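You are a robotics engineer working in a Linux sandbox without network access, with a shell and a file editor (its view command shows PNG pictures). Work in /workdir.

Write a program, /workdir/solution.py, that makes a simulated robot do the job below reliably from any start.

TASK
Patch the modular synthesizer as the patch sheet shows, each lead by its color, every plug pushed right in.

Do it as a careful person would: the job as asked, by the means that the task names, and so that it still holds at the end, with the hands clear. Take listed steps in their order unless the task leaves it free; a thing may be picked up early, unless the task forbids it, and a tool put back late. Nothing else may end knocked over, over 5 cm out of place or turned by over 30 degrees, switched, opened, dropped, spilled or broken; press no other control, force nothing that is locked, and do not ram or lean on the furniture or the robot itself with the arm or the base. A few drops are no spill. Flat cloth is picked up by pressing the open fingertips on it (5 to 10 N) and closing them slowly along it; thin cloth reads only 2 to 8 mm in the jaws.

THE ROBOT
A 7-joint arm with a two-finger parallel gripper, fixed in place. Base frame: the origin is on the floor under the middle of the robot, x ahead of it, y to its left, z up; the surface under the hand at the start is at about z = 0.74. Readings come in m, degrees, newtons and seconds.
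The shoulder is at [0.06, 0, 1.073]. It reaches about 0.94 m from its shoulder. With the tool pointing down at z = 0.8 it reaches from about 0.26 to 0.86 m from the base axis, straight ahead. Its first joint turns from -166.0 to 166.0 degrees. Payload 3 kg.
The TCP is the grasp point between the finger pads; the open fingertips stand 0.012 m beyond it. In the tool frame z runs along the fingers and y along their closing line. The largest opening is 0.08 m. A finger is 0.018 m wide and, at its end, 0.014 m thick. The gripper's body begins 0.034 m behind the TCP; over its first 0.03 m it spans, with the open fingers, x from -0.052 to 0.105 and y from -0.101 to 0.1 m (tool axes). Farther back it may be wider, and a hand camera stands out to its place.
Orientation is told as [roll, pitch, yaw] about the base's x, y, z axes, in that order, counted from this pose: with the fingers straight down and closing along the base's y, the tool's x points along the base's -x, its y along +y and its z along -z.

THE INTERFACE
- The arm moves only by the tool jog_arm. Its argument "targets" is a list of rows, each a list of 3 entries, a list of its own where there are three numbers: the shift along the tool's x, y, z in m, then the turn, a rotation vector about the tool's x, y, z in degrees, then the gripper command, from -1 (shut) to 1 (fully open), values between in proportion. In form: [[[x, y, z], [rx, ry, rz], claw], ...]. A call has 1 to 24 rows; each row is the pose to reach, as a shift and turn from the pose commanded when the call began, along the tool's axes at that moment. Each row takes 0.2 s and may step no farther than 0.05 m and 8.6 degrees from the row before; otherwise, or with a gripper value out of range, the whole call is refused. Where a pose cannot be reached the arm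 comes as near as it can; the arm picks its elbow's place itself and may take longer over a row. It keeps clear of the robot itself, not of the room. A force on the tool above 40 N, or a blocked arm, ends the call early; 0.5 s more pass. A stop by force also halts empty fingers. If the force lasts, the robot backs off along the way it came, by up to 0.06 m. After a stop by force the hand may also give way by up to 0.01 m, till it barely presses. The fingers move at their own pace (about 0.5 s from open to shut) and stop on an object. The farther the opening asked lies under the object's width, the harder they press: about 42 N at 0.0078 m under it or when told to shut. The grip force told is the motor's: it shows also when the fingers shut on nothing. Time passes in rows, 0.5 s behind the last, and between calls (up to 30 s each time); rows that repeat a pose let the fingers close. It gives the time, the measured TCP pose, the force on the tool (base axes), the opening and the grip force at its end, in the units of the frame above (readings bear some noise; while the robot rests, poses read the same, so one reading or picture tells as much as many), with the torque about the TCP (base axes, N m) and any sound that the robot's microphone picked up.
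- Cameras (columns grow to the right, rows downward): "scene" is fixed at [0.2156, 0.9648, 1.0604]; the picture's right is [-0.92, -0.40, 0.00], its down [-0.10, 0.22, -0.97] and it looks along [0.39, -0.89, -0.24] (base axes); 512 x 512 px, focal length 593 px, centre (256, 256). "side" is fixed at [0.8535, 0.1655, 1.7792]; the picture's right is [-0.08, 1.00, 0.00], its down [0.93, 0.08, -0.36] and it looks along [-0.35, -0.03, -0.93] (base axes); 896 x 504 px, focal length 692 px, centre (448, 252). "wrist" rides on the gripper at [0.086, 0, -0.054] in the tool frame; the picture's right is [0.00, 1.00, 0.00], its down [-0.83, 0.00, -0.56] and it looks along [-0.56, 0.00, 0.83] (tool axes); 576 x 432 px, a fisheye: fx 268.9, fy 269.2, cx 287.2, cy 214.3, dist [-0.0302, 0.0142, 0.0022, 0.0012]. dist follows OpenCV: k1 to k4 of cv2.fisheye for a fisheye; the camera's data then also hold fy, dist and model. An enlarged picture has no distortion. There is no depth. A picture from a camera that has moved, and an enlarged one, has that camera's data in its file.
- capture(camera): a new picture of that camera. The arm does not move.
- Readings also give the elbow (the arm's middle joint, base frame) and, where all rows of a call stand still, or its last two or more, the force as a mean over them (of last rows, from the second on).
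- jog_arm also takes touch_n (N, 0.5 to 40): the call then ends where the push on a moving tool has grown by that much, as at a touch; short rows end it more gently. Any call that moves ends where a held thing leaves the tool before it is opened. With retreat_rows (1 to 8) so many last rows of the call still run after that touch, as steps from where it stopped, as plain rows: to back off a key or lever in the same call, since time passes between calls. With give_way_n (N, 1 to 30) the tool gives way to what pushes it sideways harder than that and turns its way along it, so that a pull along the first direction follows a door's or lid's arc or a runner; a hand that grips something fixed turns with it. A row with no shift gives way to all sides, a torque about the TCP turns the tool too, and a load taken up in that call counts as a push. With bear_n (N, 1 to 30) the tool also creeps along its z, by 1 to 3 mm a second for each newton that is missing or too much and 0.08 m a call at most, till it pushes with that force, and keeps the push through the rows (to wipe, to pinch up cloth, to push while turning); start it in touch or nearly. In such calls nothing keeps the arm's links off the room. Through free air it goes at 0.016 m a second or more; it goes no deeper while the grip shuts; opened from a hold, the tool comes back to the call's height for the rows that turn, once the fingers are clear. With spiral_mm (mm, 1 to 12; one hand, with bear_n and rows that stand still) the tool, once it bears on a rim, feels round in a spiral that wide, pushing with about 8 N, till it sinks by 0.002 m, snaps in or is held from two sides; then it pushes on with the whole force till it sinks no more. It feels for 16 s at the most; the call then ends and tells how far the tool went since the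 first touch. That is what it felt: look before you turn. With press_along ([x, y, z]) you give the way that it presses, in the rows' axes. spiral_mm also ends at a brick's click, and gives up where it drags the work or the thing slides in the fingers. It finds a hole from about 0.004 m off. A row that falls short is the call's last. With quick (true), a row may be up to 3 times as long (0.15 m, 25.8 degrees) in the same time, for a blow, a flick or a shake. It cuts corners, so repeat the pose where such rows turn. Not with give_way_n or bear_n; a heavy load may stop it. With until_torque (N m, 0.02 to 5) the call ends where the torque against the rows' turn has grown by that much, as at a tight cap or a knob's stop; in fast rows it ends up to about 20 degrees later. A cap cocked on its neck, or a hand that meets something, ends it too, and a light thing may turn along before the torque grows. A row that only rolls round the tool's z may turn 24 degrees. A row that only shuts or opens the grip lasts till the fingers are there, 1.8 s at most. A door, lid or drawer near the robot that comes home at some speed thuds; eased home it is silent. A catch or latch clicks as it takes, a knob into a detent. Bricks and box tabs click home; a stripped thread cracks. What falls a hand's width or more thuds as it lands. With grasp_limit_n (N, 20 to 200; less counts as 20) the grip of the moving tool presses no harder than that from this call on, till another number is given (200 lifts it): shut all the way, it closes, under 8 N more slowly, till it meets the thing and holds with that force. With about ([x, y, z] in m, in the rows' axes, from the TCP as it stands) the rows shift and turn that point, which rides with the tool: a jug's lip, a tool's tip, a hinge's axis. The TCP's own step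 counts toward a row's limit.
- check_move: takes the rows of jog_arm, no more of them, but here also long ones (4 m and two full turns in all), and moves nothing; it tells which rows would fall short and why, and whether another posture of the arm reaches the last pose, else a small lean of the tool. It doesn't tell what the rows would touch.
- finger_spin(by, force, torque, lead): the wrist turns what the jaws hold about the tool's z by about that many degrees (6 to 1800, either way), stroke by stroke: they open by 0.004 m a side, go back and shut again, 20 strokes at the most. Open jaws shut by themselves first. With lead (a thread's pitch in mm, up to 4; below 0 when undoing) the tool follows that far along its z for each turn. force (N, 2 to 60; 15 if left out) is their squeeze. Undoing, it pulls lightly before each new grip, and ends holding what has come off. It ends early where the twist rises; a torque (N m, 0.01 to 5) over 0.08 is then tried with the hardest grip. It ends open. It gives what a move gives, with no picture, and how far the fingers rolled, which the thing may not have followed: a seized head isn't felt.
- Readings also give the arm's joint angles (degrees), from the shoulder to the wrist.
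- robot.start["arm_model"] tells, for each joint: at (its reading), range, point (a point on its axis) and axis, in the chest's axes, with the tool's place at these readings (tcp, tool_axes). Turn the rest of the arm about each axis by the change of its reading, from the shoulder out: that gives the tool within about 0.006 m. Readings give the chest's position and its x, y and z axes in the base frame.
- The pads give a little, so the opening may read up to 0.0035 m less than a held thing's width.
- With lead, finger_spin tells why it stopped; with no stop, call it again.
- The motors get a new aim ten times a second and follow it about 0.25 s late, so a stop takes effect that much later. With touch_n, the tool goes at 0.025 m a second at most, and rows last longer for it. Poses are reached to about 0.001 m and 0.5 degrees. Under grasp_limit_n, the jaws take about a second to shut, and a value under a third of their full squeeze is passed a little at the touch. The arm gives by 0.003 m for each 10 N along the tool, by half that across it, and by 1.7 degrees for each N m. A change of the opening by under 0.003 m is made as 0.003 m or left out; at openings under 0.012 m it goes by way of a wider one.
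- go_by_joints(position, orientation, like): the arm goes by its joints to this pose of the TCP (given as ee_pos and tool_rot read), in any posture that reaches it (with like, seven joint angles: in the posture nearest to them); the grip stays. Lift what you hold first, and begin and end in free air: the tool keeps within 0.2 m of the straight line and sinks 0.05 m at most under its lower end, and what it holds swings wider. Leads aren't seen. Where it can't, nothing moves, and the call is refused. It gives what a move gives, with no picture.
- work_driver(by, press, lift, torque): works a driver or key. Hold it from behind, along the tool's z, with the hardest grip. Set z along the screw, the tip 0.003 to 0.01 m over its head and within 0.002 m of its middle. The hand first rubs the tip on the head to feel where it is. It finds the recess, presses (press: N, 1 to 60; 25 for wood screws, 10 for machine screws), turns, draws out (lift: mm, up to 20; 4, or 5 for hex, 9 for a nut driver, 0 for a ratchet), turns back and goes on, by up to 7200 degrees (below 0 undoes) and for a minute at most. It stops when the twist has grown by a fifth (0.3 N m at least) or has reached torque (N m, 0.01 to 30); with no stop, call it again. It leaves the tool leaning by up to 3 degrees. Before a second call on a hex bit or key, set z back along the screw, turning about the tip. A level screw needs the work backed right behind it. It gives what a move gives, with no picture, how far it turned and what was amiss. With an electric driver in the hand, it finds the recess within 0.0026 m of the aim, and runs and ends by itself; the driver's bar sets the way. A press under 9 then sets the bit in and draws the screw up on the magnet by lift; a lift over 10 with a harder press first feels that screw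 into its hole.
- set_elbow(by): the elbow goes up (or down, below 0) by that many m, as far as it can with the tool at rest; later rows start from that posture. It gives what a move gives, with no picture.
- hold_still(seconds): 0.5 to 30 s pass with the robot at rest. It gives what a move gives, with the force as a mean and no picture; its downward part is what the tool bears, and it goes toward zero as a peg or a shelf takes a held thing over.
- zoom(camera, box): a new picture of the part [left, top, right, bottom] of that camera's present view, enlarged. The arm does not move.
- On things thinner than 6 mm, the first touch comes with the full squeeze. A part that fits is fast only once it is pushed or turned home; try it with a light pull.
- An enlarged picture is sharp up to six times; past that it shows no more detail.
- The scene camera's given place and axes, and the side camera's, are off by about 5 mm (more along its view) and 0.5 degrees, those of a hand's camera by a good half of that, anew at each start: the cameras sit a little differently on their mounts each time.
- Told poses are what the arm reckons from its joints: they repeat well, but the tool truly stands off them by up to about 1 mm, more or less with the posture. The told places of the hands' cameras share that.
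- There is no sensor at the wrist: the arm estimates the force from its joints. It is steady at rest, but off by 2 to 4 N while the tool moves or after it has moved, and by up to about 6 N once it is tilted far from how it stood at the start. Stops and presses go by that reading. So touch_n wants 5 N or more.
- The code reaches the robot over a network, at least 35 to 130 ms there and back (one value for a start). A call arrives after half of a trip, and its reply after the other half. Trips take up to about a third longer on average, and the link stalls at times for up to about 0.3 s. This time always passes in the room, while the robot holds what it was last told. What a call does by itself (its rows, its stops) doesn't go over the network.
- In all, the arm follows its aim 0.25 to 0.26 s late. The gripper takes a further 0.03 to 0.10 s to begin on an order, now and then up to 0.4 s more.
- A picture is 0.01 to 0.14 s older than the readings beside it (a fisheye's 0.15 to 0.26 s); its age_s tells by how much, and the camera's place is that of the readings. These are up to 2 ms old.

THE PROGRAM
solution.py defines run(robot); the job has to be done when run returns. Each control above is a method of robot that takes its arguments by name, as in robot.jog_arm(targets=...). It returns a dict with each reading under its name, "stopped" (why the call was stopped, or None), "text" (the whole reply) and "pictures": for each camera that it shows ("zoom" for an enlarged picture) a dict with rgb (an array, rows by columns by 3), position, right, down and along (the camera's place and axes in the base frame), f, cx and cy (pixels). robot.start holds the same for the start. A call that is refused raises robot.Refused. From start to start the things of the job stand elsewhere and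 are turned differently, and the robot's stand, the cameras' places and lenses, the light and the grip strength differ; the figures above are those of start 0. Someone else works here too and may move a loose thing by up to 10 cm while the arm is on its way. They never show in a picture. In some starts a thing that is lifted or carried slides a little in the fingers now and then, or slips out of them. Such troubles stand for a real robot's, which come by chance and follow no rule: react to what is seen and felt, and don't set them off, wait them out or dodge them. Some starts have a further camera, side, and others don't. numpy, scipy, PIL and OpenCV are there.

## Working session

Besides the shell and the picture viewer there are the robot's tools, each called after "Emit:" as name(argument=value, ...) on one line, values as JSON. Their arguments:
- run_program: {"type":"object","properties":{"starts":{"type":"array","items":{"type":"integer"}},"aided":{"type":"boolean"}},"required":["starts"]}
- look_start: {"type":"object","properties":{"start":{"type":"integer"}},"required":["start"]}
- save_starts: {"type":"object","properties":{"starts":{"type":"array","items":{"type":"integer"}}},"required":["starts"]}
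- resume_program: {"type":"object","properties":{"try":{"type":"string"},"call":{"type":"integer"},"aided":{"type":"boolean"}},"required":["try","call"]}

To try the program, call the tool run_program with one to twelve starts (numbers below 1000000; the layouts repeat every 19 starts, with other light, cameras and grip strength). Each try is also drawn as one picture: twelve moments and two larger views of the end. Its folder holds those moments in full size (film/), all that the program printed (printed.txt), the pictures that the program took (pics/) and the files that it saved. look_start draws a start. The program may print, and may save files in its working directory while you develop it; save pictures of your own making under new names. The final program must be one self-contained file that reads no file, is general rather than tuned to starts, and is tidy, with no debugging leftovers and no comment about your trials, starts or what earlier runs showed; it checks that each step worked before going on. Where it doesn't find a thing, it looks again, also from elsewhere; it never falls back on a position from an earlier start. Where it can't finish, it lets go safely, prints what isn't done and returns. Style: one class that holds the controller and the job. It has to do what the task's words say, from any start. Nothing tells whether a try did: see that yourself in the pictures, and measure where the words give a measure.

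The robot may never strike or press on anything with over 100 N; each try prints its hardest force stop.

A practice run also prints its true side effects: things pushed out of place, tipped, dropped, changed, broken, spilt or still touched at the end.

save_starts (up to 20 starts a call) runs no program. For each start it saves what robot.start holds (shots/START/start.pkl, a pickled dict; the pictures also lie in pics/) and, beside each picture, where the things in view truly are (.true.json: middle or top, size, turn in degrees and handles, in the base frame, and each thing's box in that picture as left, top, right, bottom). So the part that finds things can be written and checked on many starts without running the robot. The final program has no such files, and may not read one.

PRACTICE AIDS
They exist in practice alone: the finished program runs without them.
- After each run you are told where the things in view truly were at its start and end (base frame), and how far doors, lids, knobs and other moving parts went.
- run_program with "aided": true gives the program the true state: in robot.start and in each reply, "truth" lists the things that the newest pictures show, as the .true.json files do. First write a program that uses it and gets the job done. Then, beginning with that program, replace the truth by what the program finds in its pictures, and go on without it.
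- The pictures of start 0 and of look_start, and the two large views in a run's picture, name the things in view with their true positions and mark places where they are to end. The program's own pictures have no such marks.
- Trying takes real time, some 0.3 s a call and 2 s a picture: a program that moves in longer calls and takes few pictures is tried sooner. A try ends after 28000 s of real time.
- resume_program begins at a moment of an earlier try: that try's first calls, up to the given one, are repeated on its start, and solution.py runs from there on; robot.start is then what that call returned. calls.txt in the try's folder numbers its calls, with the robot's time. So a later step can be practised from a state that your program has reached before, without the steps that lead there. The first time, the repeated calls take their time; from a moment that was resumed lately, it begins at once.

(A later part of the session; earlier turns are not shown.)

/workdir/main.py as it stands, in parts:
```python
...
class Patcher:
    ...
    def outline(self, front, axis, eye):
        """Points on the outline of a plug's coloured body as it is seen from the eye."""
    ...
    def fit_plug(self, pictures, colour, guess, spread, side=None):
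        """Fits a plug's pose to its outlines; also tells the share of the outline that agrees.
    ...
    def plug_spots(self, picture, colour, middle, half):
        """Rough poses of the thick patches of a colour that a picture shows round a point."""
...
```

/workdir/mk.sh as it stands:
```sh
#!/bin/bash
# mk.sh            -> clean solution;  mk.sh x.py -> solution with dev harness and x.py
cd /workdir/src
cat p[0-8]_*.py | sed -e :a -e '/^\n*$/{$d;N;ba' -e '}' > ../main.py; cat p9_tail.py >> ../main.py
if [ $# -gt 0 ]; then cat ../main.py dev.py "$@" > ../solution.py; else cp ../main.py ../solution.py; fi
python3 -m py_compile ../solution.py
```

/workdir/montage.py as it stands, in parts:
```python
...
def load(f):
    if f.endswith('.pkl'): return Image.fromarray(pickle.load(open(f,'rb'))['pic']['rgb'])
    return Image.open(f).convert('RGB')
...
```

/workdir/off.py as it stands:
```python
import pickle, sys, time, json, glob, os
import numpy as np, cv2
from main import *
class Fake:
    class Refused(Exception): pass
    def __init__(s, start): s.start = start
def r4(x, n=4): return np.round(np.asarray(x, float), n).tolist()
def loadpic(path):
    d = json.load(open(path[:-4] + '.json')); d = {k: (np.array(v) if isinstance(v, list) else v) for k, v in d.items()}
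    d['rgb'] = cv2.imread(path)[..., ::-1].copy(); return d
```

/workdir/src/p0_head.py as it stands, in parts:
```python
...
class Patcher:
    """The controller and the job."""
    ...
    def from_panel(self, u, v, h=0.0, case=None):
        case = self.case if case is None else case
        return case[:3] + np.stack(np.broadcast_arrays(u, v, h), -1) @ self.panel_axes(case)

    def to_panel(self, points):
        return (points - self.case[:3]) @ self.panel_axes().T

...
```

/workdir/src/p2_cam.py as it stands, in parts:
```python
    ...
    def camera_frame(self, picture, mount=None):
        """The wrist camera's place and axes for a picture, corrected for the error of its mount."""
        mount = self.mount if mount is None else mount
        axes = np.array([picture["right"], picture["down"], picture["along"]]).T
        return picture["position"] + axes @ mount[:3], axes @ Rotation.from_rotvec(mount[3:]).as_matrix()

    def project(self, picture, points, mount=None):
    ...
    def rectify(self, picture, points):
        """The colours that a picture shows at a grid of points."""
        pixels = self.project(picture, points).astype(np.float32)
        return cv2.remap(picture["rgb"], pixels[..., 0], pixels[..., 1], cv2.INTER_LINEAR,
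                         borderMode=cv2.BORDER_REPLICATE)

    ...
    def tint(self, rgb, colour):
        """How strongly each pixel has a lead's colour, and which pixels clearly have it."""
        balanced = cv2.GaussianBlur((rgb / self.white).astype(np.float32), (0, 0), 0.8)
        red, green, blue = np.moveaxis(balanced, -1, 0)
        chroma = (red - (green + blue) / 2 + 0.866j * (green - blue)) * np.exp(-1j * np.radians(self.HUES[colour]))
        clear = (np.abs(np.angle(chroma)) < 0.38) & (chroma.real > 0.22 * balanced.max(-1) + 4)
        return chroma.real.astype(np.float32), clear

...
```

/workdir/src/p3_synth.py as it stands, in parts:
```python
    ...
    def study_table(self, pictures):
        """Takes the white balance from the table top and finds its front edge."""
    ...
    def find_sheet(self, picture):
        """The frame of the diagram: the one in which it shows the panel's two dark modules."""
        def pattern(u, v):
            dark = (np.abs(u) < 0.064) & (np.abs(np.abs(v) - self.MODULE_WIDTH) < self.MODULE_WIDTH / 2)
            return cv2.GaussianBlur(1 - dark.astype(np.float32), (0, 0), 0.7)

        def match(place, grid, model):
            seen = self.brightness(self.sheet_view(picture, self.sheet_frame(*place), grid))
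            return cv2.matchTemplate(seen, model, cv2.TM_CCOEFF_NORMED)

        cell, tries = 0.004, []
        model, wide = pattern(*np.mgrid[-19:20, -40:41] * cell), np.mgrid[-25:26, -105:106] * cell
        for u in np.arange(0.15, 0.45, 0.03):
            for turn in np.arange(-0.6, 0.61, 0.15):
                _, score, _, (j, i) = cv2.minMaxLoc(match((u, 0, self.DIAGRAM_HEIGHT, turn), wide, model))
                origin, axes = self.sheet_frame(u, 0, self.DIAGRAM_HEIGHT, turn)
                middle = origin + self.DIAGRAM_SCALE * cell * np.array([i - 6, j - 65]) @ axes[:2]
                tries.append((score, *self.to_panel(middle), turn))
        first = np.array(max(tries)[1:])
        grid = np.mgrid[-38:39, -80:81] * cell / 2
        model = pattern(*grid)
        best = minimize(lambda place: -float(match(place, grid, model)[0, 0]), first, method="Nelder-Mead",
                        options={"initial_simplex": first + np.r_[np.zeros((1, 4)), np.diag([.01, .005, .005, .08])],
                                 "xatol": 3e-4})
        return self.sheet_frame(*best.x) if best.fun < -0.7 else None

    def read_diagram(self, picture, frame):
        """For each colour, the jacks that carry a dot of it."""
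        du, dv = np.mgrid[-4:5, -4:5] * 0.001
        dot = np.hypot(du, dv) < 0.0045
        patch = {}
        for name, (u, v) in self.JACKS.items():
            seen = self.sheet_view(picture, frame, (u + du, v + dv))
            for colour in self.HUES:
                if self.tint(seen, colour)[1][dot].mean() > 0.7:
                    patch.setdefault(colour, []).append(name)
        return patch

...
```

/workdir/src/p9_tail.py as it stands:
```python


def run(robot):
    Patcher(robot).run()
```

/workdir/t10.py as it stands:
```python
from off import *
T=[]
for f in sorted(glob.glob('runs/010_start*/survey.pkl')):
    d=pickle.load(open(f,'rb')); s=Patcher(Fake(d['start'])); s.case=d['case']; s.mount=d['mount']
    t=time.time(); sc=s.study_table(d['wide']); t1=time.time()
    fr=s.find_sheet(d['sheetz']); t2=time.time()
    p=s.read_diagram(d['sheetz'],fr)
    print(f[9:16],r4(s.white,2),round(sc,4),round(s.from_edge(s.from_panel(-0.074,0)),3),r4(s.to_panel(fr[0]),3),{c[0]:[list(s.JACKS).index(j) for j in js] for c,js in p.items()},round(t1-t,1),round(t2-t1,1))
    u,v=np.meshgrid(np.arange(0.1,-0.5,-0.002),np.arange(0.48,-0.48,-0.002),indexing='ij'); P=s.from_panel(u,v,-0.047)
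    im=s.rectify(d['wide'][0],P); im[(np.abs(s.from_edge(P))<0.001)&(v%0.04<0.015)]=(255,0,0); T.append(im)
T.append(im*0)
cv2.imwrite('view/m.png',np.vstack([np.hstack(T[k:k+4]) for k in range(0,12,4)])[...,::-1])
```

View /workdir/view/m.png

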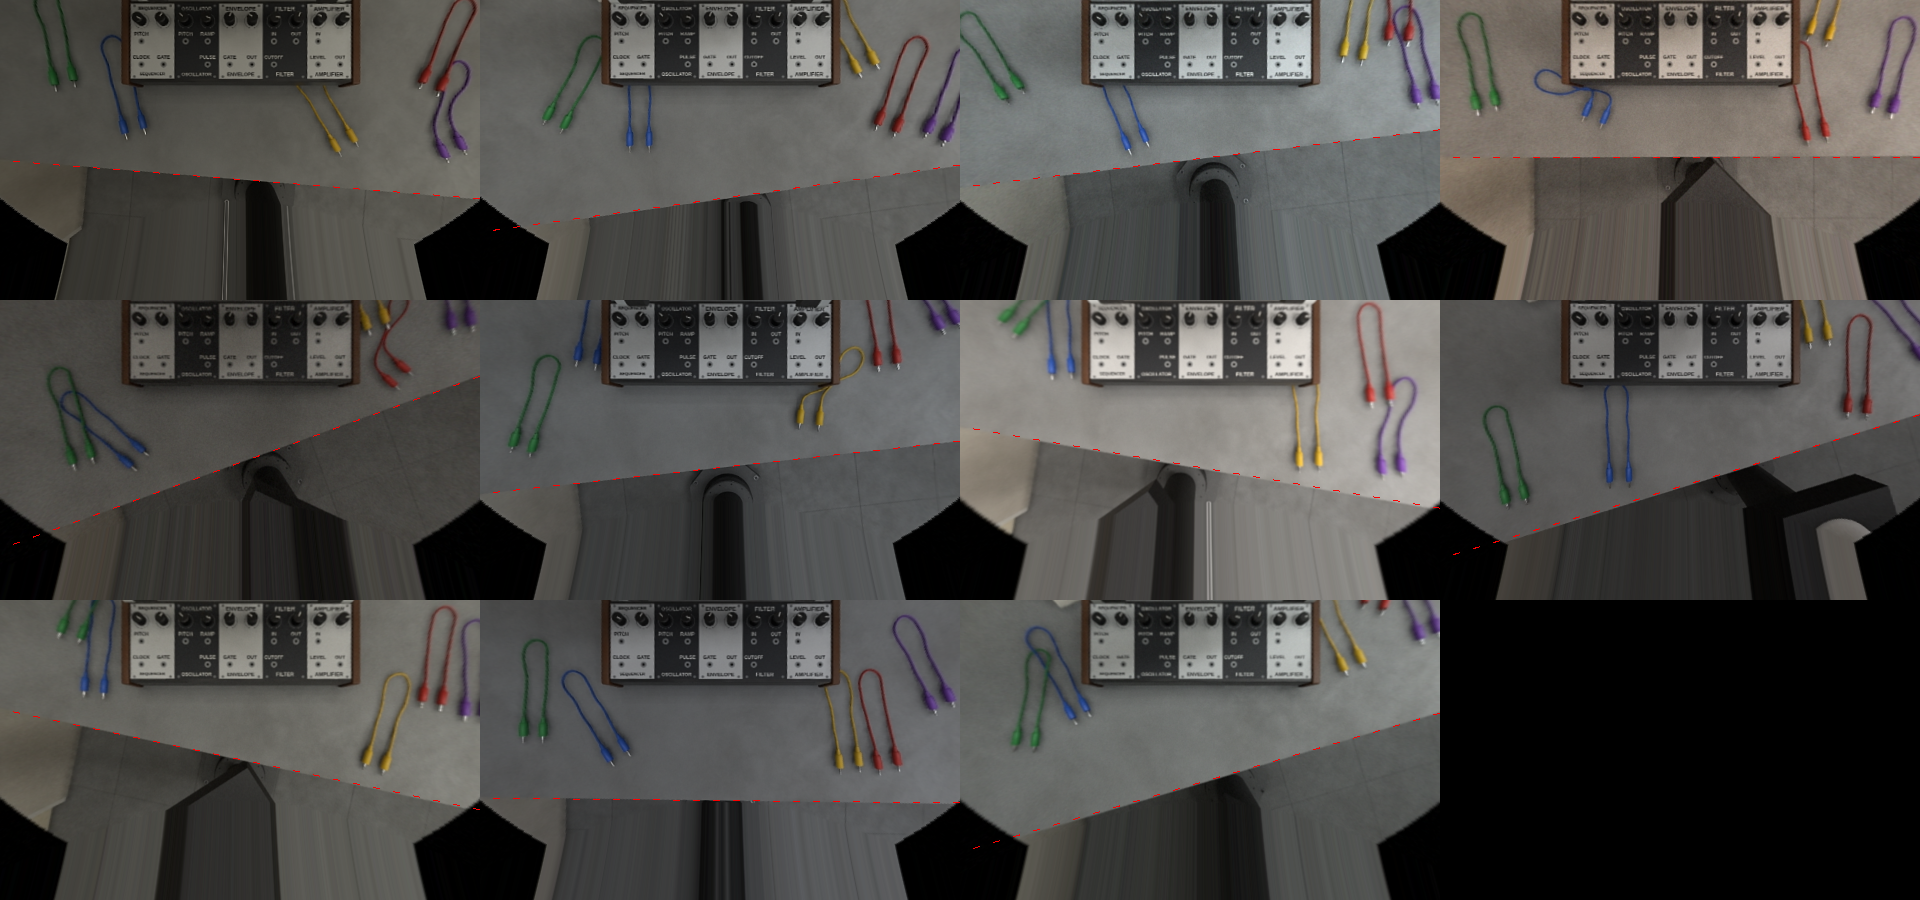

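```bash
cd /workdir/src && python3 - <<'E'
s=open('p3_synth.py').read()
s=s.replace('''            return cv2.GaussianBlur(1 - dark.astype(np.float32), (0, 0), 0.7)
''','''            dots = np.min([np.hypot(u - a, v - b) for a, b in self.JACKS.values()], axis=0) < 0.006
            return cv2.GaussianBlur(np.where(dots, 0.5, 1 - dark).astype(np.float32), (0, 0), 0.7)
''')
s=s.replace('''        first = np.array(max(tries)[1:])
        grid = np.mgrid[-38:39, -80:81] * cell / 2
        model = pattern(*grid)
        best = minimize(lambda place: -float(match(place, grid, model)[0, 0]), first, method="Nelder-Mead",
                        options={"initial_simplex": first + np.r_[np.zeros((1, 4)), np.diag([.01, .005, .005, .08])],
                                 "xatol": 3e-4})
''','''        grid = np.mgrid[-38:36, -92:93] * cell / 2
        model, simplex = pattern(*grid), np.r_[np.zeros((1, 4)), np.diag([0.01, 0.005, 0.005, 0.08])]
        fits = [minimize(lambda place: -float(match(place, grid, model)[0, 0]), first, method="Nelder-Mead",
                         options={"initial_simplex": first + simplex, "xatol": 3e-4})
                for _, *first in sorted(tries)[-3:]]
        best = min(fits, key=lambda fit: fit.fun)
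''')
s=s.replace('''        du, dv = np.mgrid[-4:5, -4:5] * 0.001
        dot = np.hypot(du, dv) < 0.0045
''','''        du, dv = np.mgrid[-14:15, -14:15] * 0.001
''')
s=s.replace('''                if self.tint(seen, colour)[1][dot].mean() > 0.7:''','''                if ndimage.distance_transform_edt(self.tint(seen, colour)[1])[7:-7, 7:-7].max() > 4.2:''')
open('p3_synth.py','w').write(s)
E
/workdir/mk.sh; cd /workdir; python3 t10.py | cut -c1-8,40-200; cat > t11.py <<'E'
from off import *
import re
for f in sorted(glob.glob('runs/010_start*/survey.pkl')):
    d=pickle.load(open(f,'rb')); s=Patcher(Fake(d['start'])); s.case=d['case']; s.mount=d['mount']; s.study_table(d['wide'])
    k=int(re.search(r'start(\d+)',f)[1]); tr={}
    for g in glob.glob(f'shots/{k}/pics/*.true.json'):
        for t in json.load(open(g))['things']:
            if 'plug' in t['name']: tr[tuple(t['centre'])]=t
    t0=time.time(); out=[]
    for pic,v,cols in zip(d['side'],(0.33,-0.33),(('green','blue'),('yellow','red','purple'))):
        for c in s.HUES:
            sp=s.plug_spots(pic,c,s.from_panel(-0.06,v),0.3)
            o=[]
            for centre,axis in sp:
                t=min(tr.values(),key=lambda t:np.linalg.norm(t['centre']-centre)); e=np.linalg.norm(t['centre']-centre)
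                o.append(f'{e*1000:.0f}' if t['name'].startswith(c) and e<0.02 else f'X{r4(s.to_panel(centre)[:2],2)}')
            if o or c in cols: out.append(c[0]+':'+','.join(o))
    print(k,' '.join(out),round(time.time()-t0,1))
E
python3 t11.py
```

```text
start0/  [0.262, 0.063, 0.131] {'y': [0, 3], 'g': [2, 6], 'r': [4, 8], 'p': [7, 12], 'b': [10, 11]} 0.1 0.3
start11 0.251, 0.067, 0.13] {'y': [0, 3], 'g': [2, 6], 'r': [4, 8], 'p': [7, 12], 'b': [10, 11]} 0.1 0.4
start12  [0.319, -0.107, 0.13] {'y': [0, 3], 'g': [2, 6], 'r': [4, 8], 'p': [7, 12], 'b': [10, 11]} 0.1 0.4
start14 [0.278, 0.084, 0.131] {'y': [0, 3], 'g': [2, 6], 'r': [4, 8], 'p': [7, 12], 'b': [10, 11]} 0.1 0.3
start16  [0.296, 0.053, 0.132] {'y': [0, 3], 'g': [2, 6], 'r': [4, 8], 'p': [7, 12], 'b': [10, 11]} 0.1 0.3
start2/  [0.308, -0.065, 0.131] {'y': [0, 3], 'g': [2, 6], 'r': [4, 8], 'p': [7, 12], 'b': [10, 11]} 0.1 0.3
start3/ [0.287, -0.046, 0.131] {'y': [0, 3], 'g': [2, 6], 'r': [4, 8], 'p': [7, 12], 'b': [10, 11]} 0.1 0.3
start4/ 0.25, 0.126, 0.131] {'y': [0, 3], 'g': [2, 6], 'r': [4, 8], 'p': [7, 12], 'b': [10, 11]} 0.1 0.3
start5/  [0.266, 0.02, 0.131] {'y': [0, 3], 'g': [2, 6], 'r': [4, 8], 'p': [7, 12], 'b': [10, 11]} 0.1 0.3
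start7/ [0.252, 0.084, 0.132] {'y': [0, 3], 'g': [2, 6], 'r': [4, 8], 'p': [7, 12], 'b': [10, 11]} 0.1 0.4
start9/  [0.26, 0.124, 0.131] {'y': [0, 3], 'g': [2, 6], 'r': [4, 8], 'p': [7, 12], 'b': [10, 11]} 0.1 0.3
0 r:X[0.06, 0.2] g:3,3 b:1,2 r:4,3 y:2,2,X[-0.01, -0.19],X[-0.01, -0.2] p:2,2 0.6
11 r:X[-0.01, 0.19] y:X[0.08, 0.59],X[-0.03, 0.19],X[0.01, 0.19] g:3,3 b:4,4 p:X[0.13, 0.2] r:3,3 y:3,4,X[0.08, -0.2],X[0.12, -0.2] p:3,4 0.6
12 y:X[0.18, 0.51],X[0.08, 0.19] g:3,3 b:2,3 r:3,3 y:3,4,X[0.16, -0.32] p:3,3 0.7
14 r:X[-0.04, 0.2],X[-0.02, 0.2],X[0.0, 0.2],X[0.02, 0.2],X[0.07, 0.19],X[0.05, 0.2] g:2,2 b:4,5 r:2,2,X[-0.01, -0.2],X[0.06, -0.19],X[0.08, -0.19],X[0.06, -0.2] y:X[-0.04, -0.2],X[0.0, -0.2],4,3 p:3,3 0.6
16 r:X[-0.07, 0.2],X[-0.02, 0.2],X[0.07, 0.19] y:X[0.03, 0.19] g:3,3 b:2,3 p:X[0.18, 0.2] r:X[-0.03, -0.19],X[-0.07, -0.2],4,X[0.0, -0.19],X[0.05, -0.19],4,X[0.02, -0.29] y:3,3 p:5,4 0.6
2 y:X[0.17, 0.53] g:5,4 b:5,5 r:3,3 y:5,4,X[-0.07, -0.22],X[-0.07, -0.19] p:5,4 0.6
3 g:5,5 b:3,3 r:3,3 y:2,2,X[-0.07, -0.19] p:2,2 0.6
4 r:X[0.18, 0.27] g:2,2 b:4,3,X[0.15, 0.27] p:X[0.12, 0.27] r:4,3 y:3,3 p:2,3 0.6
5 g:2,4 b:3,3 r:3,4 y:3,3 p:4,4 0.6
7 y:X[0.18, 0.52] g:3,3 b:2,2 r:2,2 y:3,2 p:3,3 0.6
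9 r:X[0.17, 0.25] y:X[0.09, 0.58] g:3,3 b:3,2,X[0.14, 0.24] p:X[0.12, 0.25] r:5,4 y:3,3,X[0.13, -0.22],X[0.06, -0.73] p:4,4 0.6
```

```bash
cd /workdir; cat > t12.py <<'E'
from off import *
import re
S={}
for f in sorted(glob.glob('runs/010_start*/survey.pkl')):
    d=pickle.load(open(f,'rb')); s=Patcher(Fake(d['start'])); s.case=d['case']; s.mount=d['mount']; s.study_table(d['wide'])
    k=int(re.search(r'start(\d+)',f)[1]); tr={}
    for g in glob.glob(f'shots/{k}/pics/*.true.json'):
        for t in json.load(open(g))['things']:
            if 'plug' in t['name']: tr[tuple(t['centre'])]=t['name'].split()[0]
    for v in (0.198,-0.198):
        for u in (-0.04,0.04): tr[tuple(s.from_panel(u,v,0.003))]='cheek'
    for p,c in tr.items():
        p=np.array(p); pic=d['side'][int(s.to_panel(p)[1]<0)]
        x,y=np.mgrid[-2:3,-2:3]*0.001
        rgb=(s.rectify(pic,p+np.stack([x,y,0*x],-1))/s.white).mean((0,1)); ch=rgb[0]-(rgb[1]+rgb[2])/2+0.866j*(rgb[1]-rgb[2])
        S.setdefault(c,[]).append((np.degrees(np.angle(ch)),abs(ch)/rgb.max(),rgb.max()))
for c,a in S.items(): print(c,r4(np.percentile(a,[0,50,100],axis=0).T,2))
s=Patcher(Fake(pickle.load(open('shots/0/start.pkl','rb')))); d=pickle.load(open('runs/010_start0/survey.pkl','rb')); s.case=d['case']; s.mount=d['mount']; s.study_table(d['wide'])
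T=[]
for f,c in (('005_start0/a0','purple'),('005_start0/a1','purple'),('005_start0/a2','purple'),('004_start0/a3','yellow'),('004_start0/a5','yellow'),('004_start0/a7','yellow')):
    D=pickle.load(open(f'runs/{f}.pkl','rb')); pic=D['pic']; s.state=dict(ee_pos=D['ee'],tool_rot=D['rot']); p,R=s.pose
    ax=np.array([-.707,0,-.707]); front=np.array([0.0159,0,0.0304])+0.014*ax
    t=time.time(); (fr,a),share=s.fit_plug([pic],c,(p+R@front,R@ax),(0.003,0.001,0.0015,0.02,0.2),R[:,1])
    at=a@R; tip=(fr-0.014*a-p)@R
    print(f,'tip',r4(tip*1000,2),'angle',r4(np.degrees(np.arctan2(-at[0],-at[2])),1),r4(np.degrees(at[1]),1),round(share,2),round(time.time()-t,2))
    im=pic['rgb'].copy(); m=pic[c]<0; im[m^ndimage.binary_erosion(m)]=(0,255,255)
    for q in s.project(pic,np.r_[s.outline(fr,a,s.camera_frame(pic)[0]),[fr-0.014*a]]): cv2.circle(im,(int(round(q[0])),int(round(q[1]))),2,(255,0,0),-1)
    T.append(im[:,170:410])
cv2.imwrite('view/m.png',cv2.resize(np.hstack(T),None,fx=1.3,fy=1.3)[...,::-1])
E
python3 t12.py
```

```text
yellow [[45.18, 45.91, 46.93], [0.62, 0.68, 0.74], [115.83, 162.43, 239.92]]
green [[128.25, 129.23, 130.07], [0.46, 0.49, 0.54], [68.58, 85.95, 125.9]]
red [[1.32, 1.79, 2.6], [0.6, 0.65, 0.72], [99.11, 132.68, 198.73]]
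blue [[-137.36, -135.98, -135.02], [0.55, 0.59, 0.62], [94.97, 109.27, 148.21]]
purple [[-92.39, -90.79, -89.81], [0.45, 0.47, 0.52], [85.39, 133.28, 194.93]]
cheek [[9.97, 21.64, 32.68], [0.07, 0.43, 0.48], [28.16, 60.41, 97.75]]
005_start0/a0 tip [14.09, -0.32, 31.9] angle 41.6 -0.1 0.82 0.07
005_start0/a1 tip [11.56, -0.7, 32.91] angle 38.7 -0.0 0.82 0.06
005_start0/a2 tip [11.13, -0.6, 33.95] angle 42.6 -0.1 0.57 0.06
004_start0/a3 tip [14.57, -0.2, 32.36] angle 42.6 -0.2 0.97 0.07
004_start0/a5 tip [13.13, 0.07, 32.53] angle 37.8 -0.7 0.9 0.06
004_start0/a7 tip [18.3, -0.64, 27.4] angle 51.7 -0.1 1.0 0.06
```

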